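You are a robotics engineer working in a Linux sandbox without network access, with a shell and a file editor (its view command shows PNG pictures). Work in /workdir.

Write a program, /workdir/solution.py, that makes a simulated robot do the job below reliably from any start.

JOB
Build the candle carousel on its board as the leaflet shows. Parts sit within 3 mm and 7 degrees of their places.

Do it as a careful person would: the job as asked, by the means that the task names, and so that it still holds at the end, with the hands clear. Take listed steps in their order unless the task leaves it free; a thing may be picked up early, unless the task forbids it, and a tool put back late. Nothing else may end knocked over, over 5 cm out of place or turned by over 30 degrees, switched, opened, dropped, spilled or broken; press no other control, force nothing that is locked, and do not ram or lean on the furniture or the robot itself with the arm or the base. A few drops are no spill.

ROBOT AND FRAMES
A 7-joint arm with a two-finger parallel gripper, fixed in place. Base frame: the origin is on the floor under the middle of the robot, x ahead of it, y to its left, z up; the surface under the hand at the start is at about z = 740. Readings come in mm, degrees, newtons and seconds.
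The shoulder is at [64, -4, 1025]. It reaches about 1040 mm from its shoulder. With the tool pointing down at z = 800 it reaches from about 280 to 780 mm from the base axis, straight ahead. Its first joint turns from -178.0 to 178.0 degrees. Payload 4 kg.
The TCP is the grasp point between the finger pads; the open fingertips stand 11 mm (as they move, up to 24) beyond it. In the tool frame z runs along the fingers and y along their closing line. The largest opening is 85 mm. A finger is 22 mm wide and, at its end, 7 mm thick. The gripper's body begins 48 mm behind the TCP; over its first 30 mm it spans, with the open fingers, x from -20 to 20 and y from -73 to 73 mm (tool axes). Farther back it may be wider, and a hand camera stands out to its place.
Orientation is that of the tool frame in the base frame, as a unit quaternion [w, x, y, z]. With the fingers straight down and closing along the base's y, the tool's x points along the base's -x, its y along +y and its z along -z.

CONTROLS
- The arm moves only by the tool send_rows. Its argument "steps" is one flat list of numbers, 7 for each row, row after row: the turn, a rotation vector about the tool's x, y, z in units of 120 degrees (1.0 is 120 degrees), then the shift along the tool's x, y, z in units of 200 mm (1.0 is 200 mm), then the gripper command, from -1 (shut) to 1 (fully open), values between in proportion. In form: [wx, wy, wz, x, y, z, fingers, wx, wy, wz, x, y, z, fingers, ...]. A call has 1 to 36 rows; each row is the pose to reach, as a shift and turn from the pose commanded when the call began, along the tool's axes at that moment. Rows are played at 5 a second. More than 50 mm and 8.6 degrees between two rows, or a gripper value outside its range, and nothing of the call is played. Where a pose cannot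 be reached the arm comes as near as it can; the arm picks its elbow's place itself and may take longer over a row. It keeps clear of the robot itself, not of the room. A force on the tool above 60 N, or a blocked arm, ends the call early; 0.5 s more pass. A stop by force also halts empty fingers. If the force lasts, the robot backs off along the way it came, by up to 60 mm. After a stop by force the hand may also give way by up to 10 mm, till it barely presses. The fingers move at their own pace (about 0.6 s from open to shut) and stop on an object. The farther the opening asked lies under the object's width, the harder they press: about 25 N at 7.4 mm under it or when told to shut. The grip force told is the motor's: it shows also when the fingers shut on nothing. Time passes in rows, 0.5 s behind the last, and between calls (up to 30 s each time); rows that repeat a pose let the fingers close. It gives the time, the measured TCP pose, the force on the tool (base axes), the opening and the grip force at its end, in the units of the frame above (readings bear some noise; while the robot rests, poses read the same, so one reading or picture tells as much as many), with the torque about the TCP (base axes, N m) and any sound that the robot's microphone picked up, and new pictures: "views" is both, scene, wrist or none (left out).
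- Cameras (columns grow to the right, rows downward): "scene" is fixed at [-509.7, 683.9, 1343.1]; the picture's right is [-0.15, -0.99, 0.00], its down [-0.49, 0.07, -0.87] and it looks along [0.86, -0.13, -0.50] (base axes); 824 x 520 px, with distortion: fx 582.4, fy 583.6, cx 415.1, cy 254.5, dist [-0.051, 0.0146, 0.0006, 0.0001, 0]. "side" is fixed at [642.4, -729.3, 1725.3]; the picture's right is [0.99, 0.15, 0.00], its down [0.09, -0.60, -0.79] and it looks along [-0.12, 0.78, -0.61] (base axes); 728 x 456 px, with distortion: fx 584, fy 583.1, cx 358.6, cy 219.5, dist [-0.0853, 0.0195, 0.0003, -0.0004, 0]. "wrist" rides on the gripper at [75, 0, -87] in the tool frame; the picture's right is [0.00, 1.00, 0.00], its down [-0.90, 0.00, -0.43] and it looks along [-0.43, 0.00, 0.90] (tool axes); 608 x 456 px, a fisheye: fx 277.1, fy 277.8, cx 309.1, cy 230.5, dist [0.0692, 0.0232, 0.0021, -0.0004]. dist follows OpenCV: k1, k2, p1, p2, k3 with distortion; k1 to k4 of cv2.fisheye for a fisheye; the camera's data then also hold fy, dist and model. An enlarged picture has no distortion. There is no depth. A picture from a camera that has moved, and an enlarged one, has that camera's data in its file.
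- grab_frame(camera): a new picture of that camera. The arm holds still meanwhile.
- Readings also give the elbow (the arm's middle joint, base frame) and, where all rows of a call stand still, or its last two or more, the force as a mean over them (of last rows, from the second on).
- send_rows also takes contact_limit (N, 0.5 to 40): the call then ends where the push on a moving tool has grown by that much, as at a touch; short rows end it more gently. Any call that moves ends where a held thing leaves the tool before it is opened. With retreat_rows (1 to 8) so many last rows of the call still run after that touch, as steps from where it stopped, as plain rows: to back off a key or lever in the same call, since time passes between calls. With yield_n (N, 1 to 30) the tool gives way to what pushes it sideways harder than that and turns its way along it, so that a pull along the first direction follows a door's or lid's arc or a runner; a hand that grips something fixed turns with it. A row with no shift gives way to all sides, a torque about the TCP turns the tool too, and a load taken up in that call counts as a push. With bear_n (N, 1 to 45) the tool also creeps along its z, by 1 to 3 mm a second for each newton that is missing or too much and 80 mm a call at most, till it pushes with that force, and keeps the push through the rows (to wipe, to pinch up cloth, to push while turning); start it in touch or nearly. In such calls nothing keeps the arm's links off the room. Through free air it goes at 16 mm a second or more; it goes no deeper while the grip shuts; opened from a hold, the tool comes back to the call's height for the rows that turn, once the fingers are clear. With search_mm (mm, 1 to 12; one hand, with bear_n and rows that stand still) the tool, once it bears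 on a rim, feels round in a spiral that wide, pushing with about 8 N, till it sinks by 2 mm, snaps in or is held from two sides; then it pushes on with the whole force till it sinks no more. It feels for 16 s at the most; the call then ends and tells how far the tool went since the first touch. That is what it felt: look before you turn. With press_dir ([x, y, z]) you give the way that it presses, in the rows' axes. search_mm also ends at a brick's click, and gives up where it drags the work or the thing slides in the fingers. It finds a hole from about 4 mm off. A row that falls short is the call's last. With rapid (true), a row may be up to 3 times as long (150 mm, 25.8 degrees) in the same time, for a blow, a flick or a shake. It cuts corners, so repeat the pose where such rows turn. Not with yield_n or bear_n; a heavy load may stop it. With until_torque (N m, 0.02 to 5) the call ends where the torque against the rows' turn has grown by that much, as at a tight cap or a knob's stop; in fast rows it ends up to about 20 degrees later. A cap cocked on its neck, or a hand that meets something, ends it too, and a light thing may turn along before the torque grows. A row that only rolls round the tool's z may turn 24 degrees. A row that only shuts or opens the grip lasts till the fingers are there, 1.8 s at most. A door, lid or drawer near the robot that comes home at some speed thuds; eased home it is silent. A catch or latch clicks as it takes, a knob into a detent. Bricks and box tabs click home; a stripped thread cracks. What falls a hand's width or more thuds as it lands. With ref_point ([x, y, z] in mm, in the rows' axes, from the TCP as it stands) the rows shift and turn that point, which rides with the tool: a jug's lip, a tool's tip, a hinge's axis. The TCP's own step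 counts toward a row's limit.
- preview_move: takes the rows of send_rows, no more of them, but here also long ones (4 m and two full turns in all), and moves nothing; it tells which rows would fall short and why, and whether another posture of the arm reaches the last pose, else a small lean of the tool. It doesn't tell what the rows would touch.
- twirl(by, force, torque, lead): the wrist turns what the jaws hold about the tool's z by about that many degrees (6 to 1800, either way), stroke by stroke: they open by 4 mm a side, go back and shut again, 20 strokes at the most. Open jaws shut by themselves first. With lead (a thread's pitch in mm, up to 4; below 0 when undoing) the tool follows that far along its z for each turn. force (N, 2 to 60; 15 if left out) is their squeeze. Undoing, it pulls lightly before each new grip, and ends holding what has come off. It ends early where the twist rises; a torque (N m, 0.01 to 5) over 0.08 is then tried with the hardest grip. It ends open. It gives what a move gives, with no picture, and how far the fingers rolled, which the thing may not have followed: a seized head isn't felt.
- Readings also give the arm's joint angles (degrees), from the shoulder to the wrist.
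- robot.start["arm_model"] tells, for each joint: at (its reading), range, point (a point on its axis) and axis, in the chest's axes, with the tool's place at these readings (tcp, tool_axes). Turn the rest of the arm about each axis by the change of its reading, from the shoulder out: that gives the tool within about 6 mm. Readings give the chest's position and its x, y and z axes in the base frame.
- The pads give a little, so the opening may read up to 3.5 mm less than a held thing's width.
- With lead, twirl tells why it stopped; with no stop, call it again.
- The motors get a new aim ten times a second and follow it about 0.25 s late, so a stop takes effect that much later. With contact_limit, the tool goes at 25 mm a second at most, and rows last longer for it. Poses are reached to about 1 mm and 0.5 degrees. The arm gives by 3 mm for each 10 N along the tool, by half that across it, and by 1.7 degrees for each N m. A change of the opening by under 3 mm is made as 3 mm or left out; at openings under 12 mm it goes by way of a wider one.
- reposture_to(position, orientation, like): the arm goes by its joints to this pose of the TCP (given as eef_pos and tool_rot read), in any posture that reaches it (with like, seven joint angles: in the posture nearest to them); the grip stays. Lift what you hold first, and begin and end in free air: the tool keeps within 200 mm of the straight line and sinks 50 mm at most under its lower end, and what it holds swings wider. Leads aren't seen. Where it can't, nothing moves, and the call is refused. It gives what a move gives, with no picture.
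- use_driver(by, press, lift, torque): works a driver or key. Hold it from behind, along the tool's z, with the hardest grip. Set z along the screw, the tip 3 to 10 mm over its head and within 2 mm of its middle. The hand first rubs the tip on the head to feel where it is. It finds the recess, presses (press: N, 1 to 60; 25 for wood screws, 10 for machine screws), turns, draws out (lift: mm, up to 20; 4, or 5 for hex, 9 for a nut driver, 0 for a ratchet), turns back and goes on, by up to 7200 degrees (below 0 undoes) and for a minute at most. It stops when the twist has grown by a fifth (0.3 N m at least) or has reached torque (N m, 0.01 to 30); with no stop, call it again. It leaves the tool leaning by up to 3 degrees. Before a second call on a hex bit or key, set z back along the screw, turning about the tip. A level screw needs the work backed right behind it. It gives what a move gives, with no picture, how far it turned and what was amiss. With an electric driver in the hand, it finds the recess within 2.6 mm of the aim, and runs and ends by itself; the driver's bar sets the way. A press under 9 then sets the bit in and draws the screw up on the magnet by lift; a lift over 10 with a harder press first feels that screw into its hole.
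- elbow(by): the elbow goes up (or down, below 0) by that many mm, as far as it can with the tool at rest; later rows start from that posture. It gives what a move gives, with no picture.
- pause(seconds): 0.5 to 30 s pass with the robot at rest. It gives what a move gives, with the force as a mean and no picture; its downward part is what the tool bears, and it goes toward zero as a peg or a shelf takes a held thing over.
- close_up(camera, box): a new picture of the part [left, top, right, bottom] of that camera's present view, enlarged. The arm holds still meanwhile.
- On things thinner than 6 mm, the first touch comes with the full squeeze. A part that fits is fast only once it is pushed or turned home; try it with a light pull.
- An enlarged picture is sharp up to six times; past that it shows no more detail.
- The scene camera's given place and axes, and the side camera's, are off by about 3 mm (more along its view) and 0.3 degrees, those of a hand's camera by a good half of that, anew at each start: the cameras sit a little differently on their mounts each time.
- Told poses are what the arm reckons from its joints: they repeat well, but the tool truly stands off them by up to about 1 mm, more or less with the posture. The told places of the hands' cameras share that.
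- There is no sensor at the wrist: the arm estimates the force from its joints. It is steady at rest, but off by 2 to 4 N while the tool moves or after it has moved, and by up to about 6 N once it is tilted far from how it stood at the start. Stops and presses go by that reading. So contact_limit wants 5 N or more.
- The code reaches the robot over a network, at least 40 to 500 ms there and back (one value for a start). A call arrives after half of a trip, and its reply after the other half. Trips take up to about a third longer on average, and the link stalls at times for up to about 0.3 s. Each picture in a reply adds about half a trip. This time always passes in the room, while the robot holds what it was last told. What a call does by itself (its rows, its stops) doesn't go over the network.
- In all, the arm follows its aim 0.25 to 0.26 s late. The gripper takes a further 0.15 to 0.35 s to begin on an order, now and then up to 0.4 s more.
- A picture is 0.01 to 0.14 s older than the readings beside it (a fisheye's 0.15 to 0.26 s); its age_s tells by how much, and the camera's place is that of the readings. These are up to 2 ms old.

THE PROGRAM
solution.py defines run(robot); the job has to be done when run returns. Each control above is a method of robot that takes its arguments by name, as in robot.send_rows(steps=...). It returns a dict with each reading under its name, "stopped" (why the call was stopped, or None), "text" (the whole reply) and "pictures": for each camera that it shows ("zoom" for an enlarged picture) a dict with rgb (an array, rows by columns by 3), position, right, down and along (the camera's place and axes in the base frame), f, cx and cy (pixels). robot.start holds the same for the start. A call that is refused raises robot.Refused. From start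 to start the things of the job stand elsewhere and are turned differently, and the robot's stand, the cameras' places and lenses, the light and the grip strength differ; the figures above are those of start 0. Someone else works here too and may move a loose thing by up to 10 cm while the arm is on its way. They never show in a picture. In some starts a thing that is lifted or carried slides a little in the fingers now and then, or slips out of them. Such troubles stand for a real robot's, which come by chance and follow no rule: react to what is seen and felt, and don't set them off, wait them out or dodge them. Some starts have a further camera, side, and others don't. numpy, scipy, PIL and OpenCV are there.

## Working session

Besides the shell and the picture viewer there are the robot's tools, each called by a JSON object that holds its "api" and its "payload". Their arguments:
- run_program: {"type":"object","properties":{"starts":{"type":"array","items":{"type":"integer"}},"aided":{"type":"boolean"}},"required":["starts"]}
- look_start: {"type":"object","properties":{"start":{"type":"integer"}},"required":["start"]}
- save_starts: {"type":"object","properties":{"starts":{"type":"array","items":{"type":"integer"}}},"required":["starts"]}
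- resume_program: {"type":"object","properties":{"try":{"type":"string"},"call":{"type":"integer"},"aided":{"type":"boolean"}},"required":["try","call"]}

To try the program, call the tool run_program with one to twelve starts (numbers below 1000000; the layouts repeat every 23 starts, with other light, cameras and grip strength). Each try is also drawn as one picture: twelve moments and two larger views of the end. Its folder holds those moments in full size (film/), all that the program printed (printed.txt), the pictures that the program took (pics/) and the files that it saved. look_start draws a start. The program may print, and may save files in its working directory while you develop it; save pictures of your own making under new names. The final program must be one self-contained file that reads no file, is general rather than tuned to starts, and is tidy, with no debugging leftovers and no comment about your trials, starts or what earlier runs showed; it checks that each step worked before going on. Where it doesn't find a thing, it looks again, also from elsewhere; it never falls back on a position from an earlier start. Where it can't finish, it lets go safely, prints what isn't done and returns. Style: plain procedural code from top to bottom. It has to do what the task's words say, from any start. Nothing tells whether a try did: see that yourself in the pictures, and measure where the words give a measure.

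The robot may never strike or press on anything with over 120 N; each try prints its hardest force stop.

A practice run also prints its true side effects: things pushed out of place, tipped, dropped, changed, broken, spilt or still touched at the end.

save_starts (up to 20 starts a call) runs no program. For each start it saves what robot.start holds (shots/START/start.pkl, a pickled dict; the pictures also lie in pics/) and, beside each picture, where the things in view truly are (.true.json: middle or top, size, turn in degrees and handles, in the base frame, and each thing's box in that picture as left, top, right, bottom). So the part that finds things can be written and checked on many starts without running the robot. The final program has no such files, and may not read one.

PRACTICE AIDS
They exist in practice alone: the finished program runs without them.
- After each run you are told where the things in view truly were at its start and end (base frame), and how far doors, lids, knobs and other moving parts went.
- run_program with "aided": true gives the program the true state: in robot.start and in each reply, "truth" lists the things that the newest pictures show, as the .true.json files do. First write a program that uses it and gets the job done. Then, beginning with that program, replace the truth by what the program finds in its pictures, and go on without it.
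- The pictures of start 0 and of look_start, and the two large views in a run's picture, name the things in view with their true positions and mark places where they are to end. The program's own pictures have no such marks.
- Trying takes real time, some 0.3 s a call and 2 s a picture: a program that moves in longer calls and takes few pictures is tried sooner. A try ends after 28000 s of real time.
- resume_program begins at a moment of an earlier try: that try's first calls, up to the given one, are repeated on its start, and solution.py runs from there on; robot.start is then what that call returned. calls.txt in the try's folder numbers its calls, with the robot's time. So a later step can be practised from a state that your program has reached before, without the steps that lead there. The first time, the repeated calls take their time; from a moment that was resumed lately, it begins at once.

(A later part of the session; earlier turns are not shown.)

{"api": "run_program", "payload": {"starts": [53,51,70,71,73,75,77,79,81,83,85,87], "aided": true}}

```text
start 53: the program ran to its end; ended at 1231 s after 598 calls; force stops 0; side effects: none; picture: runs/016_start53/film.png
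truly, at the start (base frame, mm): carousel tealight middle [147.0, 522.0, 761.0], turned -146.0 degrees; carousel tealight middle [217.0, 477.0, 761.0], turned 172.0 degrees; carousel tealight middle [341.0, 401.0, 761.0], turned 48.0 degrees; carousel tealight middle [268.0, 267.0, 756.0], turned -137.0 degrees; carousel post middle [657.0, 290.0, 832.0], turned -45.0 degrees; carousel post middle [703.0, 244.0, 832.0], turned -45.0 degrees; carousel turntable middle [642.0, 17.0, 776.0], turned 105.0 degrees; little tree middle [844.0, 273.0, 752.0], turned -61.0 degrees; little tree middle [800.0, 169.0, 789.0], turned 55.0 degrees; little tree middle [542.0, 207.0, 789.0], turned 47.0 degrees; carousel beam middle [534.0, 145.0, 757.0], turned 45.0 degrees; carousel spindle middle [589.0, 267.0, 769.0], turned -169.0 degrees; carousel hub middle [250.0, 392.0, 778.0], turned 146.0 degrees; carousel vane middle [263.0, 639.0, 768.0], turned 45.0 degrees; carousel vane middle [296.0, 606.0, 768.0], turned 45.0 degrees; carousel vane middle [328.0, 574.0, 768.0], turned 45.0 degrees
truly, at the end (base frame, mm): carousel tealight middle [456.0, 259.0, 773.0], turned 132.0 degrees; carousel tealight middle [385.0, 329.0, 773.0], turned 137.0 degrees; carousel tealight middle [527.0, 329.0, 773.0], turned 58.0 degrees; carousel tealight middle [455.0, 400.0, 773.0], turned -87.0 degrees; carousel post middle [503.0, 283.0, 828.0], turned -37.0 degrees; carousel post middle [409.0, 376.0, 828.0], turned 91.0 degrees; carousel turntable middle [456.0, 329.0, 782.0], turned 77.0 degrees; little tree middle [486.0, 323.0, 813.0], turned 84.0 degrees; little tree middle [435.0, 307.0, 813.0], turned -59.0 degrees; little tree middle [447.0, 359.0, 813.0], turned 107.0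 degrees; carousel beam middle [456.0, 330.0, 890.0], turned -45.0 degrees; carousel spindle middle [455.0, 329.0, 875.0], turned 167.0 degrees; carousel hub middle [454.0, 329.0, 962.0], turned 135.0 degrees; carousel vane middle [437.0, 263.0, 951.0], turned -105.0 degrees; carousel vane middle [472.0, 396.0, 952.0], turned 75.0 degrees; carousel vane middle [388.0, 312.0, 951.0], turned -165.0 degrees
At 125 s: the tealight has slipped out of the fingers.
At 180 s: the tealight is not seen where it was.
At 189 s: the tealight is not where it was seen.
At 230 s: the tealight has slipped out of the fingers.
At 687 s: the beam has slipped out of the fingers.
The carousel is built.

start 51: the program ran to its end; ended at 1657 s after 690 calls; force stops 0; side effects: none; picture: runs/016_start51/film.png
truly, at the start (base frame, mm): carousel tealight middle [385.0, 264.0, 761.0], turned -62.0 degrees; carousel tealight middle [277.0, 326.0, 755.0], turned -117.0 degrees; carousel tealight middle [319.0, -15.0, 761.0], turned -33.0 degrees; carousel tealight middle [352.0, 169.0, 761.0], turned -145.0 degrees; carousel post middle [570.0, -210.0, 832.0], turned -90.0 degrees; carousel post middle [570.0, -275.0, 832.0], turned -90.0 degrees; carousel turntable middle [354.0, -309.0, 776.0], turned 138.0 degrees; little tree middle [515.0, -367.0, 789.0], turned 155.0 degrees; little tree middle [613.0, -207.0, 789.0], turned 16.0 degrees; little tree middle [434.0, -312.0, 768.0], turned 111.0 degrees; carousel beam middle [380.0, -225.0, 757.0], turned 0.0 degrees; carousel spindle middle [461.0, -411.0, 764.0], turned 94.0 degrees; carousel hub middle [429.0, 187.0, 778.0], turned -169.0 degrees; carousel vane middle [538.0, 315.0, 768.0], turned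 0.0 degrees; carousel vane middle [538.0, 269.0, 768.0], turned 0.0 degrees; carousel vane middle [538.0, 223.0, 768.0], turned 0.0 degrees
truly, at the end (base frame, mm): carousel tealight middle [405.0, 11.0, 773.0], turned -147.0 degrees; carousel tealight middle [405.0, -90.0, 773.0], turned 167.0 degrees; carousel tealight middle [505.0, -89.0, 773.0], turned -67.0 degrees; carousel tealight middle [505.0, 11.0, 773.0], turned -133.0 degrees; carousel post middle [455.0, -106.0, 828.0], turned -85.0 degrees; carousel post middle [455.0, 26.0, 828.0], turned -58.0 degrees; carousel turntable middle [455.0, -39.0, 782.0], turned 149.0 degrees; little tree middle [424.0, -39.0, 813.0], turned -164.0 degrees; little tree middle [471.0, -13.0, 813.0], turned 55.0 degrees; little tree middle [470.0, -66.0, 813.0], turned -134.0 degrees; carousel beam middle [455.0, -40.0, 890.0], turned -90.0 degrees; carousel spindle middle [455.0, -40.0, 875.0], turned 40.0 degrees; carousel hub middle [454.0, -41.0, 962.0], turned 150.0 degrees; carousel vane middle [394.0, -75.0, 951.0], turned -150.0 degrees; carousel vane middle [514.0, -6.0, 952.0], turned 30.0 degrees; carousel vane middle [394.0, -6.0, 951.0], turned 150.0 degrees
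At 100 s: the tealight is not where it was seen.
At 668 s: the hub has slipped out of the fingers.
At 892 s: the vane has slipped out of the fingers.
At 1099 s: the vane has slipped out of the fingers.
The carousel is built.

start 70: the program ran to its end; ended at 1921 s after 850 calls; force stops 0; side effects: none; picture: runs/016_start70/film.png
truly, at the start (base frame, mm): carousel tealight middle [75.0, 448.0, 761.0], turned 62.0 degrees; carousel tealight middle [153.0, 505.0, 761.0], turned 92.0 degrees; carousel tealight middle [177.0, 291.0, 757.0], turned 8.0 degrees; carousel tealight middle [281.0, 238.0, 761.0], turned 120.0 degrees; carousel post middle [587.0, 290.0, 832.0], turned -45.0 degrees; carousel post middle [633.0, 244.0, 832.0], turned -45.0 degrees; carousel turntable middle [473.0, 32.0, 775.0], turned -118.0 degrees; little tree middle [686.0, 370.0, 752.0], turned 125.0 degrees; little tree middle [640.0, 147.0, 789.0], turned 55.0 degrees; little tree middle [625.0, 88.0, 789.0], turned -149.0 degrees; carousel beam middle [463.0, 145.0, 757.0], turned 45.0 degrees; carousel spindle middle [745.0, 325.0, 752.0], turned 129.0 degrees; carousel hub middle [252.0, 419.0, 778.0], turned -35.0 degrees; carousel vane middle [193.0, 639.0, 768.0], turned 45.0 degrees; carousel vane middle [225.0, 606.0, 768.0], turned 45.0 degrees; carousel vane middle [258.0, 573.0, 768.0], turned 45.0 degrees
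truly, at the end (base frame, mm): carousel tealight middle [385.0, 257.0, 773.0], turned 68.0 degrees; carousel tealight middle [314.0, 329.0, 773.0], turned 109.0 degrees; carousel tealight middle [384.0, 399.0, 773.0], turned -63.0 degrees; carousel tealight middle [455.0, 329.0, 773.0], turned 70.0 degrees; carousel post middle [339.0, 376.0, 828.0], turned -19.0 degrees; carousel post middle [432.0, 283.0, 828.0], turned -33.0 degrees; carousel turntable middle [385.0, 329.0, 782.0], turned -46.0 degrees; little tree middle [415.0, 320.0, 813.0], turned 91.0 degrees; little tree middle [363.0, 307.0, 813.0], turned 7.0 degrees; little tree middle [378.0, 359.0, 813.0], turned -69.0 degrees; carousel beam middle [386.0, 331.0, 891.0], turned 135.0 degrees; carousel spindle middle [386.0, 331.0, 875.0], turned -86.0 degrees; carousel hub middle [387.0, 333.0, 962.0], turned -46.0 degrees; carousel vane middle [406.0, 399.0, 950.0], turned 74.0 degrees; carousel vane middle [411.0, 448.0, 770.0], turned 96.0 degrees; carousel vane middle [320.0, 316.0, 953.0], turned -166.0 degrees
At 198 s: the tealight has slipped out of the fingers.
At 344 s: the turntable has slipped out of the fingers.
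At 551 s: the tree has slipped out of the fingers.
At 1014 s: the spindle has slipped out of the fingers.
At 1432 s: the vane has slipped out of the fingers.
At 1557 s: the vane has slipped out of the fingers.
At 1740 s: the hand can't get at the vane.
At 1752 s: the hand can't get at the vane.
At 1764 s: the hand can't get at the vane.
At 1775 s: the hand can't get at the vane.
At 1786 s: the hand can't get at the vane.
At 1798 s: the hand can't get at the vane.
At 1808 s: the hand can't get at the vane.
At 1818 s: the hand can't get at the vane.
At 1830 s: the hand can't get at the vane.
At 1843 s: the hand can't get at the vane.
At 1855 s: the hand can't get at the vane.
At 1866 s: the hand can't get at the vane.
At 1877 s: the hand can't get at the vane.
At 1888 s: the hand can't get at the vane.
At 1898 s: the hand can't get at the vane.
At 1909 s: the hand can't get at the vane.
Not done: vane

start 71: the program ran to its end; ended at 2355 s after 910 calls; force stops 0; side effects: none; picture: runs/016_start71/film.png
truly, at the start (base frame, mm): carousel tealight middle [280.0, 483.0, 756.0], turned 61.0 degrees; carousel tealight middle [635.0, 423.0, 755.0], turned 9.0 degrees; carousel tealight middle [309.0, 274.0, 761.0], turned 105.0 degrees; carousel tealight middle [307.0, 154.0, 761.0], turned -88.0 degrees; carousel post middle [570.0, -60.0, 832.0], turned -90.0 degrees; carousel post middle [570.0, -125.0, 832.0], turned -90.0 degrees; carousel turntable middle [431.0, -248.0, 776.0], turned -89.0 degrees; little tree middle [649.0, -210.0, 777.0], turned 118.0 degrees; little tree middle [338.0, -331.0, 751.0], turned -156.0 degrees; little tree middle [308.0, -197.0, 789.0], turned 86.0 degrees; carousel beam middle [343.0, -78.0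, 757.0], turned -170.0 degrees; carousel spindle middle [522.0, -234.0, 769.0], turned 62.0 degrees; carousel hub middle [406.0, 266.0, 778.0], turned -153.0 degrees; carousel vane middle [538.0, 465.0, 768.0], turned 0.0 degrees; carousel vane middle [538.0, 419.0, 768.0], turned 0.0 degrees; carousel vane middle [433.0, 467.0, 755.0], turned 80.0 degrees
truly, at the end (base frame, mm): carousel tealight middle [405.0, 59.0, 773.0], turned -48.0 degrees; carousel tealight middle [404.0, 159.0, 773.0], turned -126.0 degrees; carousel tealight middle [505.0, 160.0, 773.0], turned 107.0 degrees; carousel tealight middle [505.0, 60.0, 773.0], turned -111.0 degrees; carousel post middle [455.0, 43.0, 828.0], turned -80.0 degrees; carousel post middle [454.0, 176.0, 828.0], turned -45.0 degrees; carousel turntable middle [455.0, 109.0, 782.0], turned 29.0 degrees; little tree middle [424.0, 110.0, 813.0], turned 145.0 degrees; little tree middle [470.0, 82.0, 813.0], turned -89.0 degrees; little tree middle [471.0, 136.0, 813.0], turned 162.0 degrees; carousel beam middle [455.0, 109.0, 890.0], turned -90.0 degrees; carousel spindle middle [454.0, 109.0, 875.0], turned 64.0 degrees; carousel hub middle [454.0, 109.0, 962.0], turned -151.0 degrees; carousel vane middle [394.0, 75.0, 951.0], turned -151.0 degrees; carousel vane middle [513.0, 74.0, 952.0], turned -31.0 degrees; carousel vane middle [514.0, 143.0, 952.0], turned 29.0 degrees
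At 1002 s: the vane has slipped out of the fingers.
At 1239 s: no clear way for the hand.
At 1251 s: the vane has slipped out of the fingers.
At 1411 s: no room to lay the vane down.
At 1469 s: the vane has slipped out of the fingers.
At 1645 s: the vane has slipped out of the fingers.
At 1816 s: the vane sits badly in the fingers.
At 1990 s: the vane does not go into its seat.
At 2025 s: the vane is not where it was seen.
The carousel is built.

start 73: the program ran to its end; ended at 2774 s after 1011 calls; force stops 0; side effects: none; picture: runs/016_start73/film.png
truly, at the start (base frame, mm): carousel tealight middle [136.0, 476.0, 758.0], turned -94.0 degrees; carousel tealight middle [91.0, 537.0, 761.0], turned -47.0 degrees; carousel tealight middle [268.0, 341.0, 757.0], turned -53.0 degrees; carousel tealight middle [338.0, 331.0, 761.0], turned -35.0 degrees; carousel post middle [658.0, 361.0, 832.0], turned -45.0 degrees; carousel post middle [704.0, 315.0, 832.0], turned -45.0 degrees; carousel turntable middle [612.0, 78.0, 776.0], turned 88.0 degrees; little tree middle [775.0, 64.0, 752.0], turned -142.0 degrees; little tree middle [530.0, 139.0, 789.0], turned -44.0 degrees; little tree middle [637.0, 209.0, 789.0], turned 133.0 degrees; carousel beam middle [485.0, 202.0, 757.0], turned -160.0 degrees; carousel spindle middle [809.0, 269.0, 757.0], turned -168.0 degrees; carousel hub middle [330.0, 483.0, 778.0], turned 77.0 degrees; carousel vane middle [216.0, 569.0, 763.0], turned -107.0 degrees; carousel vane middle [296.0, 677.0, 768.0], turned 45.0 degrees; carousel vane middle [329.0, 644.0, 768.0], turned 45.0 degrees
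truly, at the end (base frame, mm): carousel tealight middle [385.0, 400.0, 773.0], turned -160.0 degrees; carousel tealight middle [457.0, 329.0, 773.0], turned -104.0 degrees; carousel tealight middle [456.0, 471.0, 773.0], turned -53.0 degrees; carousel tealight middle [527.0, 400.0, 773.0], turned -99.0 degrees; carousel post middle [501.0, 351.0, 828.0], turned 175.0 degrees; carousel post middle [408.0, 444.0, 828.0], turned 142.0 degrees; carousel turntable middle [456.0, 400.0, 782.0], turned -166.0 degrees; little tree middle [486.0, 391.0, 813.0], turned 9.0 degrees; little tree middle [434.0, 379.0, 813.0], turned -19.0 degrees; little tree middle [449.0, 430.0, 813.0], turned -153.0 degrees; carousel beam middle [453.0, 395.0, 891.0], turned -45.0 degrees; carousel spindle middle [453.0, 395.0, 875.0], turned 104.0 degrees; carousel hub middle [451.0, 391.0, 962.0], turned 73.0 degrees; carousel vane middle [384.0, 376.0, 948.0], turned -167.0 degrees; carousel vane middle [518.0, 406.0, 955.0], turned 13.0 degrees; carousel vane middle [431.0, 325.0, 947.0], turned -107.0 degrees
At 108 s: the tealight is not where it was seen.
At 206 s: the tealight sits badly in the fingers.
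At 987 s: the vane has slipped out of the fingers.
At 1170 s: the vane has slipped out of the fingers.
At 1312 s: the vane has slipped out of the fingers.
At 1503 s: the vane has slipped out of the fingers.
At 1686 s: the vane sits badly in the fingers.
At 1752 s: the vane sits badly in the fingers.
At 2029 s: the vane sits badly in the fingers.
At 2206 s: the vane does not go into its seat.
At 2243 s: the vane is not where it was seen.
At 2387 s: the vane has slipped out of the fingers.
At 2583 s: the hand can't get at the vane.
At 2602 s: the hand can't get at the vane.
At 2621 s: the hand can't get at the vane.
At 2641 s: the hand can't get at the vane.
At 2660 s: the hand can't get at the vane.
At 2679 s: the hand can't get at the vane.
At 2699 s: the hand can't get at the vane.
At 2718 s: the hand can't get at the vane.
At 2736 s: the hand can't get at the vane.
At 2755 s: the hand can't get at the vane.
Not done: vane

start 75: the program ran to its end; ended at 1197 s after 582 calls; force stops 0; side effects: none; picture: runs/016_start75/film.png
truly, at the start (base frame, mm): carousel tealight middle [57.0, 571.0, 761.0], turned 4.0 degrees; carousel tealight middle [-28.0, 490.0, 755.0], turned -172.0 degrees; carousel tealight middle [159.0, 335.0, 761.0], turned 64.0 degrees; carousel tealight middle [235.0, 276.0, 761.0], turned 43.0 degrees; carousel post middle [551.0, 325.0, 832.0], turned -45.0 degrees; carousel post middle [597.0, 280.0, 832.0], turned -45.0 degrees; carousel turntable middle [462.0, 31.0, 775.0], turned -102.0 degrees; little tree middle [575.0, 388.0, 777.0], turned -72.0 degrees; little tree middle [630.0, 0.0, 751.0], turned -131.0 degrees; little tree middle [657.0, 152.0, 789.0], turned 15.0 degrees; carousel beam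 middle [428.0, 180.0, 757.0], turned 45.0 degrees; carousel spindle middle [499.0, 286.0, 769.0], turned -171.0 degrees; carousel hub middle [197.0, 477.0, 778.0], turned 67.0 degrees; carousel vane middle [157.0, 674.0, 768.0], turned 45.0 degrees; carousel vane middle [190.0, 641.0, 768.0], turned 45.0 degrees; carousel vane middle [86.0, 485.0, 763.0], turned -127.0 degrees
truly, at the end (base frame, mm): carousel tealight middle [279.0, 364.0, 773.0], turned -93.0 degrees; carousel tealight middle [349.0, 294.0, 773.0], turned -154.0 degrees; carousel tealight middle [349.0, 435.0, 773.0], turned 87.0 degrees; carousel tealight middle [420.0, 365.0, 773.0], turned 79.0 degrees; carousel post middle [396.0, 318.0, 828.0], turned -28.0 degrees; carousel post middle [303.0, 411.0, 828.0], turned -13.0 degrees; carousel turntable middle [349.0, 364.0, 782.0], turned -47.0 degrees; little tree middle [342.0, 395.0, 813.0], turned -91.0 degrees; little tree middle [379.0, 355.0, 813.0], turned -91.0 degrees; little tree middle [327.0, 343.0, 813.0], turned 46.0 degrees; carousel beam middle [350.0, 365.0, 890.0], turned 135.0 degrees; carousel spindle middle [350.0, 365.0, 875.0], turned -176.0 degrees; carousel hub middle [351.0, 365.0, 962.0], turned 74.0 degrees; carousel vane middle [332.0, 299.0, 952.0], turned -106.0 degrees; carousel vane middle [369.0, 431.0, 951.0], turned 74.0 degrees; carousel vane middle [284.0, 348.0, 952.0], turned -166.0 degrees
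At 300 s: the tree has slipped out of the fingers.
At 855 s: the vane has slipped out of the fingers.
The carousel is built.

start 77: the program ran to its end; ended at 1600 s after 682 calls; force stops 0; side effects: none; picture: runs/016_start77/film.png
truly, at the start (base frame, mm): carousel tealight middle [153.0, 582.0, 761.0], turned 165.0 degrees; carousel tealight middle [69.0, 587.0, 761.0], turned 140.0 degrees; carousel tealight middle [114.0, 421.0, 756.0], turned -30.0 degrees; carousel tealight middle [214.0, 352.0, 761.0], turned -53.0 degrees; carousel post middle [587.0, 361.0, 832.0], turned -45.0 degrees; carousel post middle [633.0, 315.0, 832.0], turned -45.0 degrees; carousel turntable middle [589.0, 112.0, 776.0], turned 103.0 degrees; little tree middle [657.0, 389.0, 777.0], turned 71.0 degrees; little tree middle [515.0, 255.0, 789.0], turned -98.0 degrees; little tree middle [598.0, 294.0, 789.0], turned -31.0 degrees; carousel beam middle [393.0, 201.0, 757.0], turned -37.0 degrees; carousel spindle middle [738.0, 357.0, 757.0], turned 90.0 degrees; carousel hub middle [256.0, 470.0, 778.0], turned -133.0 degrees; carousel vane middle [-9.0, 539.0, 746.0], turned -76.0 degrees; carousel vane middle [225.0, 677.0, 768.0], turned 45.0 degrees; carousel vane middle [258.0, 644.0, 768.0], turned 45.0 degrees
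truly, at the end (base frame, mm): carousel tealight middle [314.0, 399.0, 773.0], turned 170.0 degrees; carousel tealight middle [385.0, 329.0, 773.0], turned 146.0 degrees; carousel tealight middle [385.0, 470.0, 773.0], turned -47.0 degrees; carousel tealight middle [456.0, 400.0, 773.0], turned -69.0 degrees; carousel post middle [432.0, 353.0, 828.0], turned -30.0 degrees; carousel post middle [338.0, 445.0, 828.0], turned -12.0 degrees; carousel turntable middle [385.0, 399.0, 782.0], turned -164.0 degrees; little tree middle [363.0, 378.0, 813.0], turned 83.0 degrees; little tree middle [415.0, 392.0, 813.0], turned -109.0 degrees; little tree middle [377.0, 429.0, 813.0], turned 163.0 degrees; carousel beam middle [386.0, 399.0, 890.0], turned 135.0 degrees; carousel spindle middle [386.0, 399.0, 875.0], turned 136.0 degrees; carousel hub middle [387.0, 398.0, 962.0], turned -105.0 degrees; carousel vane middle [369.0, 331.0, 951.0], turned -105.0 degrees; carousel vane middle [404.0, 464.0, 952.0], turned 75.0 degrees; carousel vane middle [453.0, 416.0, 951.0], turned 15.0 degrees
At 214 s: the tealight is not seen where it was.
At 220 s: the tealight is not where it was seen.
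At 281 s: the turntable has slipped out of the fingers.
At 758 s: the hub has slipped out of the fingers.
At 988 s: the vane has slipped out of the fingers.
At 1272 s: the vane has slipped out of the fingers.
The carousel is built.

start 79: the program ran to its end; ended at 1794 s after 737 calls; force stops 0; side effects: none; picture: runs/016_start79/film.png
truly, at the start (base frame, mm): carousel tealight middle [149.0, 384.0, 755.0], turned -141.0 degrees; carousel tealight middle [202.0, 559.0, 761.0], turned 100.0 degrees; carousel tealight middle [242.0, 335.0, 761.0], turned -87.0 degrees; carousel tealight middle [313.0, 267.0, 761.0], turned 9.0 degrees; carousel post middle [657.0, 290.0, 832.0], turned -45.0 degrees; carousel post middle [703.0, 244.0, 832.0], turned -45.0 degrees; carousel turntable middle [695.0, 44.0, 776.0], turned -146.0 degrees; little tree middle [721.0, 328.0, 777.0], turned -30.0 degrees; little tree middle [585.0, 36.0, 789.0], turned -26.0 degrees; little tree middle [608.0, 279.0, 789.0], turned -60.0 degrees; carousel beam middle [525.0, 120.0, 757.0], turned -172.0 degrees; carousel spindle middle [796.0, 197.0, 757.0], turned 174.0 degrees; carousel hub middle [293.0, 449.0, 778.0], turned -45.0 degrees; carousel vane middle [117.0, 460.0, 754.0], turned -137.0 degrees; carousel vane middle [296.0, 606.0, 768.0], turned 45.0 degrees; carousel vane middle [328.0, 574.0, 768.0], turned 45.0 degrees
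truly, at the end (base frame, mm): carousel tealight middle [384.0, 329.0, 773.0], turned 151.0 degrees; carousel tealight middle [455.0, 259.0, 773.0], turned 122.0 degrees; carousel tealight middle [456.0, 400.0, 773.0], turned -58.0 degrees; carousel tealight middle [527.0, 329.0, 773.0], turned -65.0 degrees; carousel post middle [502.0, 283.0, 828.0], turned -36.0 degrees; carousel post middle [409.0, 376.0, 828.0], turned 89.0 degrees; carousel turntable middle [456.0, 329.0, 782.0], turned -46.0 degrees; little tree middle [448.0, 359.0, 813.0], turned -54.0 degrees; little tree middle [434.0, 307.0, 813.0], turned 19.0 degrees; little tree middle [486.0, 320.0, 813.0], turned -109.0 degrees; carousel beam middle [456.0, 329.0, 890.0], turned 135.0 degrees; carousel spindle middle [456.0, 330.0, 875.0], turned 103.0 degrees; carousel hub middle [457.0, 330.0, 962.0], turned -45.0 degrees; carousel vane middle [474.0, 397.0, 951.0], turned 75.0 degrees; carousel vane middle [439.0, 264.0, 952.0], turned -105.0 degrees; carousel vane middle [390.0, 312.0, 952.0], turned -165.0 degrees
At 125 s: the tealight has slipped out of the fingers.
At 1005 s: the vane has slipped out of the fingers.
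At 1101 s: the vane has slipped out of the fingers.
At 1258 s: the vane has slipped out of the fingers.
At 1469 s: the vane sits badly in the fingers.
At 1598 s: the hand was stopped on its way.
At 1603 s: the hand was stopped on its way.
At 1609 s: the hand was stopped on its way.
The carousel is built.

start 81: the program ran to its end; ended at 1587 s after 856 calls; force stops 0; side effects: none; picture: runs/016_start81/film.png
truly, at the start (base frame, mm): carousel tealight middle [150.0, 472.0, 761.0], turned -69.0 degrees; carousel tealight middle [203.0, 504.0, 761.0], turned 39.0 degrees; carousel tealight middle [187.0, 340.0, 761.0], turned -41.0 degrees; carousel tealight middle [220.0, 248.0, 757.0], turned -44.0 degrees; carousel post middle [622.0, 255.0, 832.0], turned -45.0 degrees; carousel post middle [668.0, 209.0, 832.0], turned -45.0 degrees; carousel turntable middle [624.0, -4.0, 776.0], turned 85.0 degrees; little tree middle [800.0, 170.0, 777.0], turned 72.0 degrees; little tree middle [737.0, 133.0, 789.0], turned -148.0 degrees; little tree middle [677.0, 311.0, 777.0], turned -175.0 degrees; carousel beam middle [461.0, 54.0, 757.0], turned -84.0 degrees; carousel spindle middle [726.0, 282.0, 752.0], turned 21.0 degrees; carousel hub middle [243.0, 440.0, 778.0], turned 24.0 degrees; carousel vane middle [276.0, 654.0, 753.0], turned 65.0 degrees; carousel vane middle [78.0, 390.0, 750.0], turned -46.0 degrees; carousel vane middle [293.0, 538.0, 768.0], turned 45.0 degrees
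truly, at the end (base frame, mm): carousel tealight middle [421.0, 223.0, 773.0], turned -150.0 degrees; carousel tealight middle [349.0, 294.0, 773.0], turned -26.0 degrees; carousel tealight middle [421.0, 364.0, 773.0], turned -115.0 degrees; carousel tealight middle [492.0, 293.0, 773.0], turned -32.0 degrees; carousel post middle [467.0, 247.0, 828.0], turned -87.0 degrees; carousel post middle [374.0, 340.0, 828.0], turned 5.0 degrees; carousel turntable middle [421.0, 294.0, 782.0], turned 74.0 degrees; little tree middle [398.0, 272.0, 813.0], turned -116.0 degrees; little tree middle [413.0, 324.0, 813.0], turned -73.0 degrees; little tree middle [451.0, 285.0, 813.0], turned 159.0 degrees; carousel beam middle [450.0, 105.0, 764.0], turned 163.0 degrees; carousel spindle middle [726.0, 282.0, 752.0], turned 21.0 degrees; carousel hub middle [243.0, 440.0, 778.0], turned 24.0 degrees; carousel vane middle [276.0, 654.0, 753.0], turned 65.0 degrees; carousel vane middle [78.0, 390.0, 750.0], turned -46.0 degrees; carousel vane middle [293.0, 538.0, 768.0], turned 45.0 degrees
At 215 s: the tealight has slipped out of the fingers.
At 506 s: the post has slipped out of the fingers.
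At 649 s: the post does not go into its seat.
At 663 s: something lies where the post was to be laid.
At 673 s: something lies where the post was to be laid.
At 781 s: the beam has slipped out of the fingers.
Not done: beam, spindle, hub, vane, vane, vane, vane, vane, vane

start 83: the program ran to its end; ended at 2053 s after 817 calls; force stops 0; side effects: none; picture: runs/016_start83/film.png
truly, at the start (base frame, mm): carousel tealight middle [327.0, 365.0, 756.0], turned 63.0 degrees; carousel tealight middle [344.0, 429.0, 761.0], turned -67.0 degrees; carousel tealight middle [380.0, 274.0, 761.0], turned -87.0 degrees; carousel tealight middle [357.0, 194.0, 761.0], turned 95.0 degrees; carousel post middle [620.0, -110.0, 832.0], turned -90.0 degrees; carousel post middle [620.0, -175.0, 832.0], turned -90.0 degrees; carousel turntable middle [371.0, -244.0, 776.0], turned -145.0 degrees; little tree middle [555.0, -86.0, 789.0], turned 57.0 degrees; little tree middle [510.0, -304.0, 789.0], turned -174.0 degrees; little tree middle [737.0, -258.0, 751.0], turned 86.0 degrees; carousel beam middle [430.0, -125.0, 757.0], turned 0.0 degrees; carousel spindle middle [570.0, -250.0, 764.0], turned 1.0 degrees; carousel hub middle [479.0, 213.0, 778.0], turned -30.0 degrees; carousel vane middle [588.0, 415.0, 768.0], turned 0.0 degrees; carousel vane middle [588.0, 369.0, 768.0], turned 0.0 degrees; carousel vane middle [466.0, 384.0, 763.0], turned -62.0 degrees
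truly, at the end (base frame, mm): carousel tealight middle [453.0, 107.0, 773.0], turned -30.0 degrees; carousel tealight middle [453.0, 8.0, 773.0], turned 2.0 degrees; carousel tealight middle [553.0, 107.0, 773.0], turned -73.0 degrees; carousel tealight middle [553.0, 8.0, 773.0], turned 109.0 degrees; carousel post middle [504.0, -9.0, 828.0], turned -72.0 degrees; carousel post middle [503.0, 124.0, 828.0], turned -50.0 degrees; carousel turntable middle [503.0, 58.0, 782.0], turned -89.0 degrees; little tree middle [519.0, 85.0, 813.0], turned 80.0 degrees; little tree middle [472.0, 57.0, 813.0], turned -119.0 degrees; little tree middle [519.0, 31.0, 813.0], turned -169.0 degrees; carousel beam middle [504.0, 57.0, 891.0], turned 90.0 degrees; carousel spindle middle [504.0, 57.0, 875.0], turned -4.0 degrees; carousel hub middle [505.0, 56.0, 962.0], turned -30.0 degrees; carousel vane middle [564.0, 90.0, 951.0], turned 30.0 degrees; carousel vane middle [564.0, 22.0, 951.0], turned -30.0 degrees; carousel vane middle [445.0, 91.0, 953.0], turned 150.0 degrees
At 185 s: the tealight has slipped out of the fingers.
At 751 s: the post does not go into its seat.
At 766 s: something lies where the post was to be laid.
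At 862 s: the beam has slipped out of the fingers.
At 992 s: the spindle has slipped out of the fingers.
At 1472 s: the vane is not where it was seen.
At 1595 s: the vane has slipped out of the fingers.
At 1596 s: no clear way for the hand.
At 1596 s: no clear way for the hand.
At 1596 s: no clear way for the hand.
At 1596 s: no clear way for the hand.
No view of one part of the table: no clear way for the hand
No view of one part of the table: no clear way for the hand
No view of one part of the table: no clear way for the hand
No view of one part of the table: no clear way for the hand
At 1651 s: no clear way for the hand.
At 1683 s: the vane has slipped out of the fingers.
At 1684 s: no clear way for the hand.
At 1827 s: no clear way for the hand.
The carousel is built.

start 85: the program ran to its end; ended at 1449 s after 690 calls; force stops 0; side effects: none; picture: runs/016_start85/film.png
truly, at the start (base frame, mm): carousel tealight middle [315.0, 288.0, 761.0], turned 10.0 degrees; carousel tealight middle [295.0, 374.0, 761.0], turned -18.0 degrees; carousel tealight middle [314.0, 47.0, 761.0], turned -169.0 degrees; carousel tealight middle [291.0, 170.0, 761.0], turned -16.0 degrees; carousel post middle [570.0, -160.0, 832.0], turned -90.0 degrees; carousel post middle [570.0, -225.0, 832.0], turned -90.0 degrees; carousel turntable middle [315.0, -357.0, 775.0], turned -163.0 degrees; little tree middle [699.0, -162.0, 752.0], turned -84.0 degrees; little tree middle [315.0, -257.0, 789.0], turned 61.0 degrees; little tree middle [616.0, -137.0, 789.0], turned 44.0 degrees; carousel beam middle [380.0, -175.0, 757.0], turned 0.0 degrees; carousel spindle middle [449.0, -350.0, 757.0], turned 23.0 degrees; carousel hub middle [425.0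, 210.0, 778.0], turned -90.0 degrees; carousel vane middle [538.0, 365.0, 768.0], turned 0.0 degrees; carousel vane middle [538.0, 319.0, 768.0], turned 0.0 degrees; carousel vane middle [415.0, 381.0, 753.0], turned 90.0 degrees
truly, at the end (base frame, mm): carousel tealight middle [405.0, 60.0, 773.0], turned -89.0 degrees; carousel tealight middle [405.0, -40.0, 773.0], turned -32.0 degrees; carousel tealight middle [504.0, -40.0, 773.0], turned -155.0 degrees; carousel tealight middle [504.0, 59.0, 773.0], turned -24.0 degrees; carousel post middle [455.0, -56.0, 828.0], turned -86.0 degrees; carousel post middle [455.0, 76.0, 828.0], turned -55.0 degrees; carousel turntable middle [455.0, 9.0, 782.0], turned -91.0 degrees; little tree middle [470.0, -18.0, 813.0], turned -58.0 degrees; little tree middle [424.0, 10.0, 813.0], turned 104.0 degrees; little tree middle [471.0, 36.0, 813.0], turned 110.0 degrees; carousel beam middle [455.0, 9.0, 890.0], turned 90.0 degrees; carousel spindle middle [455.0, 10.0, 875.0], turned -19.0 degrees; carousel hub middle [456.0, 10.0, 962.0], turned -90.0 degrees; carousel vane middle [516.0, 44.0, 951.0], turned 30.0 degrees; carousel vane middle [396.0, 45.0, 952.0], turned 150.0 degrees; carousel vane middle [396.0, -24.0, 952.0], turned -150.0 degrees
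At 474 s: the post could not be lifted.
At 481 s: something lies where the post was to be laid.
At 488 s: something lies where the post was to be laid.
At 698 s: the spindle has slipped out of the fingers.
At 773 s: the spindle has slipped out of the fingers.
At 1032 s: the vane has slipped out of the fingers.
The carousel is built.

start 87: the program ran to its end; ended at 2005 s after 897 calls; force stops 0; side effects: none; picture: runs/016_start87/film.png
truly, at the start (base frame, mm): carousel tealight middle [6.0, 599.0, 761.0], turned 15.0 degrees; carousel tealight middle [73.0, 494.0, 761.0], turned -22.0 degrees; carousel tealight middle [80.0, 405.0, 761.0], turned 127.0 degrees; carousel tealight middle [185.0, 344.0, 761.0], turned 129.0 degrees; carousel post middle [516.0, 361.0, 832.0], turned -45.0 degrees; carousel post middle [562.0, 315.0, 832.0], turned -45.0 degrees; carousel turntable middle [531.0, 98.0, 776.0], turned 152.0 degrees; little tree middle [715.0, 330.0, 751.0], turned 112.0 degrees; little tree middle [471.0, 207.0, 789.0], turned 73.0 degrees; little tree middle [484.0, 340.0, 789.0], turned 50.0 degrees; carousel beam middle [358.0, 161.0, 757.0], turned -52.0 degrees; carousel spindle middle [643.0, 367.0, 752.0], turned 69.0 degrees; carousel hub middle [166.0, 460.0, 778.0], turned 59.0 degrees; carousel vane middle [122.0, 709.0, 768.0], turned 45.0 degrees; carousel vane middle [154.0, 677.0, 768.0], turned 45.0 degrees; carousel vane middle [187.0, 644.0, 768.0], turned 45.0 degrees
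truly, at the end (base frame, mm): carousel tealight middle [315.0, 328.0, 773.0], turned -29.0 degrees; carousel tealight middle [244.0, 399.0, 773.0], turned 84.0 degrees; carousel tealight middle [315.0, 471.0, 773.0], turned 136.0 degrees; carousel tealight middle [385.0, 400.0, 773.0], turned 148.0 degrees; carousel post middle [268.0, 447.0, 828.0], turned -16.0 degrees; carousel post middle [361.0, 353.0, 828.0], turned -13.0 degrees; carousel turntable middle [315.0, 400.0, 782.0], turned -167.0 degrees; little tree middle [308.0, 430.0, 813.0], turned 117.0 degrees; little tree middle [344.0, 391.0, 813.0], turned 56.0 degrees; little tree middle [292.0, 378.0, 813.0], turned 44.0 degrees; carousel beam middle [315.0, 400.0, 890.0], turned 135.0 degrees; carousel spindle middle [315.0, 400.0, 875.0], turned -48.0 degrees; carousel hub middle [315.0, 401.0, 962.0], turned 15.0 degrees; carousel vane middle [297.0, 334.0, 952.0], turned -105.0 degrees; carousel vane middle [333.0, 467.0, 951.0], turned 75.0 degrees; carousel vane middle [249.0, 383.0, 952.0], turned -165.0 degrees
At 149 s: the tealight is not seen where it was.
At 156 s: the tealight is not where it was seen.
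At 216 s: the tealight has slipped out of the fingers.
At 406 s: the tree has slipped out of the fingers.
At 673 s: the tree is not where it was seen.
At 826 s: something lies where the tree was to be laid.
At 1285 s: the vane has slipped out of the fingers.
At 1536 s: the vane has slipped out of the fingers.
At 1715 s: the vane sits badly in the fingers.
The carousel is built.
```

```bash
cd /workdir; dev/tl 016_start70 400 | grep -A12 -E "DROP vane|vane has slipped" | head -40; echo; dev/tl 016_start81 400 | tail -42
```

```text
DROP vane [-65. 96. 232.] tilt 0.46 t 1427.7
TROUBLE the vane has slipped out of the fingers
inspect vane [-67.18 101.81 0.42] tilt 64.42 score 0.9 0.92 #219
inspect vane [-355.2 82.17 -1.58] tilt 2.22 score 0.97 0.98 #220
plan vane 1.11 (0.7, 0.14, 0.28) 2.22 1.03
DROP vane [-356. 82. 39.] tilt 0.29 t 1552.9
TROUBLE the vane has slipped out of the fingers #223
inspect vane [-362.2 82.34 1.4 ] tilt 88.98 score 0.91 0.9 #253
plan vane 7.54 (1.59, 0.59, 5.36) 12.51 49.51
laid vane 0.54
inspect vane [-323.18 -84.29 -11.75] tilt 34.98 score 0.89 0.94 #257
plan vane 1.8 (0.61, 0.88, 0.31) 34.98 1.1
insert vane (0.0, 0.0) height 0.13 force [-1.2, -1.7, 2.5] side [0.49 0.92]
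inspect vane [-66.66 101.54 -0.27] tilt 63.38 score 0.95 0.96 #264
TROUBLE the hand can't get at the vane
inspect vane [-67.01 101.48 -0.14] tilt 63.48 score 0.95 0.95 #265
TROUBLE the hand can't get at the vane
inspect vane [-66.76 101.52 -0.2 ] tilt 63.46 score 0.95 0.95 #266
TROUBLE the hand can't get at the vane

inspect beam [153.91 -112.3 -5.71] tilt 89.75 score 0.98 0.98 #185
plan beam 3.96 (1.72, 0.11, 2.13) 0.25 0.24
laid beam -0.58
inspect beam [153.93 -111.75 -5.61] tilt 89.78 score 0.98 0.98 #189
plan beam 3.96 (1.72, 0.11, 2.14) 0.23 0.21
laid beam -0.26
inspect beam [153.28 -112.03 -5.82] tilt 89.78 score 0.98 0.98 #193
plan beam 3.97 (1.72, 0.12, 2.13) 0.23 0.21
laid beam -0.48
inspect beam [153.81 -112.84 -5.42] tilt 89.75 score 0.98 0.99 #197
plan beam 3.96 (1.72, 0.11, 2.13) 0.25 0.24
laid beam -0.06
inspect beam [153.83 -112.14 -5.64] tilt 89.76 score 0.98 0.99 #201
plan beam 3.96 (1.72, 0.11, 2.13) 0.24 0.22
laid beam -0.6
inspect beam [153.61 -112.69 -5. ] tilt 89.66 score 0.97 0.99 #205
plan beam 3.96 (1.72, 0.11, 2.13) 0.34 0.33
laid beam -0.33
inspect beam [154.01 -112.7 -5.65] tilt 89.76 score 0.98 0.99 #209
plan beam 3.96 (1.72, 0.11, 2.13) 0.25 0.23
laid beam -0.43
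inspect beam [153.58 -111.92 -5.4 ] tilt 89.76 score 0.98 0.99 #213
plan beam 3.96 (1.72, 0.11, 2.13) 0.25 0.23
laid beam -0.31
inspect beam [153.96 -112.48 -5.66] tilt 89.79 score 0.98 0.99 #217
plan beam 3.97 (1.72, 0.11, 2.14) 0.22 0.2
laid beam -0.43
inspect beam [153.47 -112.85 -5.39] tilt 89.76 score 0.98 0.99 #221
plan beam 3.96 (1.72, 0.11, 2.13) 0.25 0.23
laid beam -0.53
inspect beam [154.39 -112.35 -5.44] tilt 89.74 score 0.98 0.99 #225
plan beam 3.96 (1.72, 0.11, 2.13) 0.26 0.24
laid beam 0.45
inspect beam [154.19 -112.27 -5.55] tilt 89.73 score 0.98 0.99 #229
plan beam 3.96 (1.72, 0.11, 2.13) 0.27 0.26
laid beam -0.53
inspect beam [153.85 -111.92 -5.5 ] tilt 89.77 score 0.97 0.98 #233
plan beam 3.96 (1.72, 0.11, 2.14) 0.23 0.22
laid beam -0.61
inspect beam [153.48 -112.86 -5.72] tilt 89.85 score 0.97 0.99 #237
plan beam 3.97 (1.72, 0.12, 2.14) 0.15 0.13
laid beam 0.27
```

```bash
cd /workdir && cat dev/why.py | head -50; python dev/show.py 016_start70 264 016_start73 $(dev/tl 016_start73 3 | grep -o '#[0-9]*' | tail -1 | tr -d '#') f=0.6 c=4; dev/tl 016_start73 400 | sed -n '/DROP vane/,$p' | head -75
```

```text
def why(thing,things=None):
    kind=thing['kind']; gs=grips_of(kind); starts=spread_out(kind,taken_as(thing))[0]
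    cloud=obstacles(things or others(thing),middle_of(thing)).data
    T=np.concatenate([starts@g['G'] for g in gs]); W=np.repeat([g['width'] for g in gs],len(starts))
    tilt=np.degrees(np.arccos(np.clip(-T[:,2,2],-1,1))); m=tilt<PICK_TILT; T,W,tilt=T[m],W[m],tilt[m]
    e=np.min([ease(A) for A in (T,T@shift(0,0,-BACK),moved(T,30*UP))],0)
    g=np.zeros(len(T))
    for w in set(W): g[W==w]=ground_gap(T[W==w],swept_boxes(w,5,BACK))
    ok=np.flatnonzero((e>0)&(g>.8))
    h=np.array([hand_gap(T[k],swept_boxes(W[k],5,BACK),cloud) for k in ok[::len(ok)//300+1]])
    c=cloud_of(thing)
    print(kind['name'],'at',on_board(middle_of(thing)),'r',round(np.linalg.norm((middle_of(thing)-S['arm']['shoulder'])[:2])),'up',thing['T'][2,:3].round(2),'low',round((c[:,2]-ground(c)).min(),1),'n',len(T),'ease ok',(e>0).sum(),'max',e.max().round(),'ground ok',(g>.8).sum(),'both',len(ok),'hand max',h.max(initial=-99).round(1),(h>.8).sum(),'of',len(h))
    if len(ok) and (h>.8).sum()<len(h)*.1:
        from collections import Counter
        C=Counter(); srcs=[(t['kind']['name']+str(on_board(middle_of(t))[:2].round()),cloud_of(t)) for t in others(thing)]+[('room',S['room']),('rim',apply(S['base']['T'],S['rim']))]
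        for k in ok[::len(ok)//100+1]:
            C[tuple(n for n,c in srcs if hand_gap(T[k],swept_boxes(W[k],5,BACK),c)<.8)]+=1
        print('      ',C.most_common(5))
DROP vane [-57. 40. 229.] tilt 0.3 t 981.4
TROUBLE the vane has slipped out of the fingers
inspect vane [-63.57 45.22 9.5 ] tilt 32.28 score 0.9 0.93 #135
inspect vane [-216.57 83.15 -1.48] tilt 2.36 score 0.96 0.95 #136
plan vane 0.81 (0.48, 0.11, 0.21) 2.36 0.68
insert vane (0.0, 0.0) height -0.35 force [0.6, -1.9, 3.0] side [-0.14 -0.26]
inspect vane [-262.4 83.37 -1.38] tilt 2.33 score 0.98 0.98 #143
plan vane 1.07 (0.7, 0.1, 0.27) 2.33 0.67
DROP vane [20. 41. 255.] tilt 0.62 t 1165.5
TROUBLE the vane has slipped out of the fingers
inspect vane [9.13 107.19 2.75] tilt 152.36 score 0.9 0.92 #172
plan vane 20.68 (1.54, 5.65, 13.49) 42.35 60.01
TROUBLE the vane has slipped out of the fingers
inspect vane [95.43 141.74 -8.08] tilt 150.68 score 0.89 0.92 #200
plan vane 21.81 (0.84, 4.3, 16.68) 11.19 19.11
laid vane -0.1
inspect vane [199.72 -98.4 -7.44] tilt 152.46 score 0.87 0.89 #204
plan vane 15.69 (2.9, 3.27, 9.52) 55.85 44.98
DROP vane [188. -102. 286.] tilt 153.39 t 1497.9
TROUBLE the vane has slipped out of the fingers #207
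inspect vane [226.03 -81.77 -5.48] tilt 88.07 score 0.9 0.89 #233
plan vane 17.09 (1.54, 2.74, 12.81) 25.78 60.01
laid vane 0.69
inspect vane [195.87 -98.59 36.13] tilt 90.01 score 0.88 0.89 #237
plan vane 8.22 (2.26, 0.8, 5.16) 30.01 60.23
TROUBLE the vane sits badly in the fingers
laid vane -0.09
inspect vane [195.17 -99.31 36.51] tilt 89.83 score 0.84 0.85 #244
plan vane 8.2 (2.26, 0.71, 5.23) 29.83 60.38
TROUBLE the vane sits badly in the fingers
laid vane -0.16
inspect vane [195.49 -99.39 36.92] tilt 90.03 score 0.91 0.85 #251
plan vane 8.22 (2.26, 0.7, 5.26) 30.03 60.41
insert vane (0.0, 0.0) height 4.15 force [2.3, -2.1, 3.3] side [0.85 -0.01]
insert vane (0.0, 0.0) height 3.81 force [2.2, -3.7, 10.8] side [0.63 -0.85]
insert vane (0.0, 0.0) height 4.38 force [1.1, -4.5, 11.2] side [1.95 0.52]
insert vane (1.5, 0.0) height 4.55 force [3.1, -0.6, 2.5] side [0.32 0.21]
insert vane (-1.5, 0.0) height 1.23 force [2.6, -1.8, 7.8] side [1.29 0.09]
inspect vane [-288.61 -50.41 -7.59] tilt 80.63 score 0.92 0.91 #270
plan vane 16.49 (1.54, 1.77, 13.18) 25.43 59.99
laid vane 0.38
inspect vane [-267. -140.02 36.31] tilt 90.19 score 0.9 0.91 #274
plan vane 8.89 (2.26, 1.0, 5.62) 30.19 60.78
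TROUBLE the vane sits badly in the fingers
laid vane 0.05
inspect vane [-266.97 -139.63 36.19] tilt 90.13 score 0.95 0.95 #281
plan vane 8.57 (2.26, 1.03, 5.28) 30.13 60.81
insert vane (0.0, 0.0) height 12.68 force [2.0, 0.6, 1.7] side [-0.28 0.96]
insert vane (0.0, 0.0) height 12.13 force [-0.5, 0.1, 1.6] side [-0.13 0.52]
insert vane (0.0, 0.0) height 12.37 force [2.6, -1.9, 2.4] side [-0.32 0.53]
insert vane (1.5, 0.0) height 12.68 force [-0.1, -2.3, 0.9] side [0.29 0.58]
insert vane (-1.5, 0.0) height 12.13 force [0.8, -1.7, 2.9] side [-0.99 0.94]
insert vane (0.0, 1.5) height 12.19 force [1.9, -2.3, -0.6] side [-0.25 0.48]
insert vane (0.0, -1.5) height 12.01 force [0.5, -0.1, 2.4] side [-0.1 0.64]
TROUBLE the vane does not go into its seat
laid vane 0.79
inspect vane [-190.57 -108.08 34.58] tilt 89.1 score 0.02 0.07 #302
TROUBLE the vane is not where it was seen
inspect vane [-257.95 -148.57 -9.12] tilt 138.83 score 0.91 0.92 #303
plan vane 17.64 (2.63, 4.67, 10.35) 53.59 45.02
laid vane 1.07
inspect vane [-242.23 -125.95 36.36] tilt 89.96 score 0.91 0.92 #307
plan vane 6.41 (1.88, 1.17, 3.36) 44.96 46.69
insert vane (0.0, 0.0) height -2.75 force [2.1, 0.7, 1.1] side [0.7 -0.57]
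inspect vane [-308.5 83.23 -1.46] tilt 2.62 score 0.95 0.96 #314
plan vane 1.19 (0.7, 0.21, 0.28) 2.62 2.87
DROP vane [-285. 38. 219.] tilt 2.49 t 2382.6
TROUBLE the vane has slipped out of the fingers #317 #318
inspect vane [-277.05 20.92 -4.2 ] tilt 29.45 score 0.94 0.95 #348
plan vane 3.91 (0.8, 2.53, 0.58) 22.49 17.99
insert vane (0.0, 0.0) height -0.9 force [3.4, 0.7, 3.9] side [0.48 -0.07]
inspect vane [-64.33 45.87 9.41] tilt 31.53 score 0.89 0.93 #355
TROUBLE the hand can't get at the vane
inspect vane [-64.91 45.48 10.05] tilt 31.03 score 0.96 0.97 #356
TROUBLE the hand can't get at the vane
```

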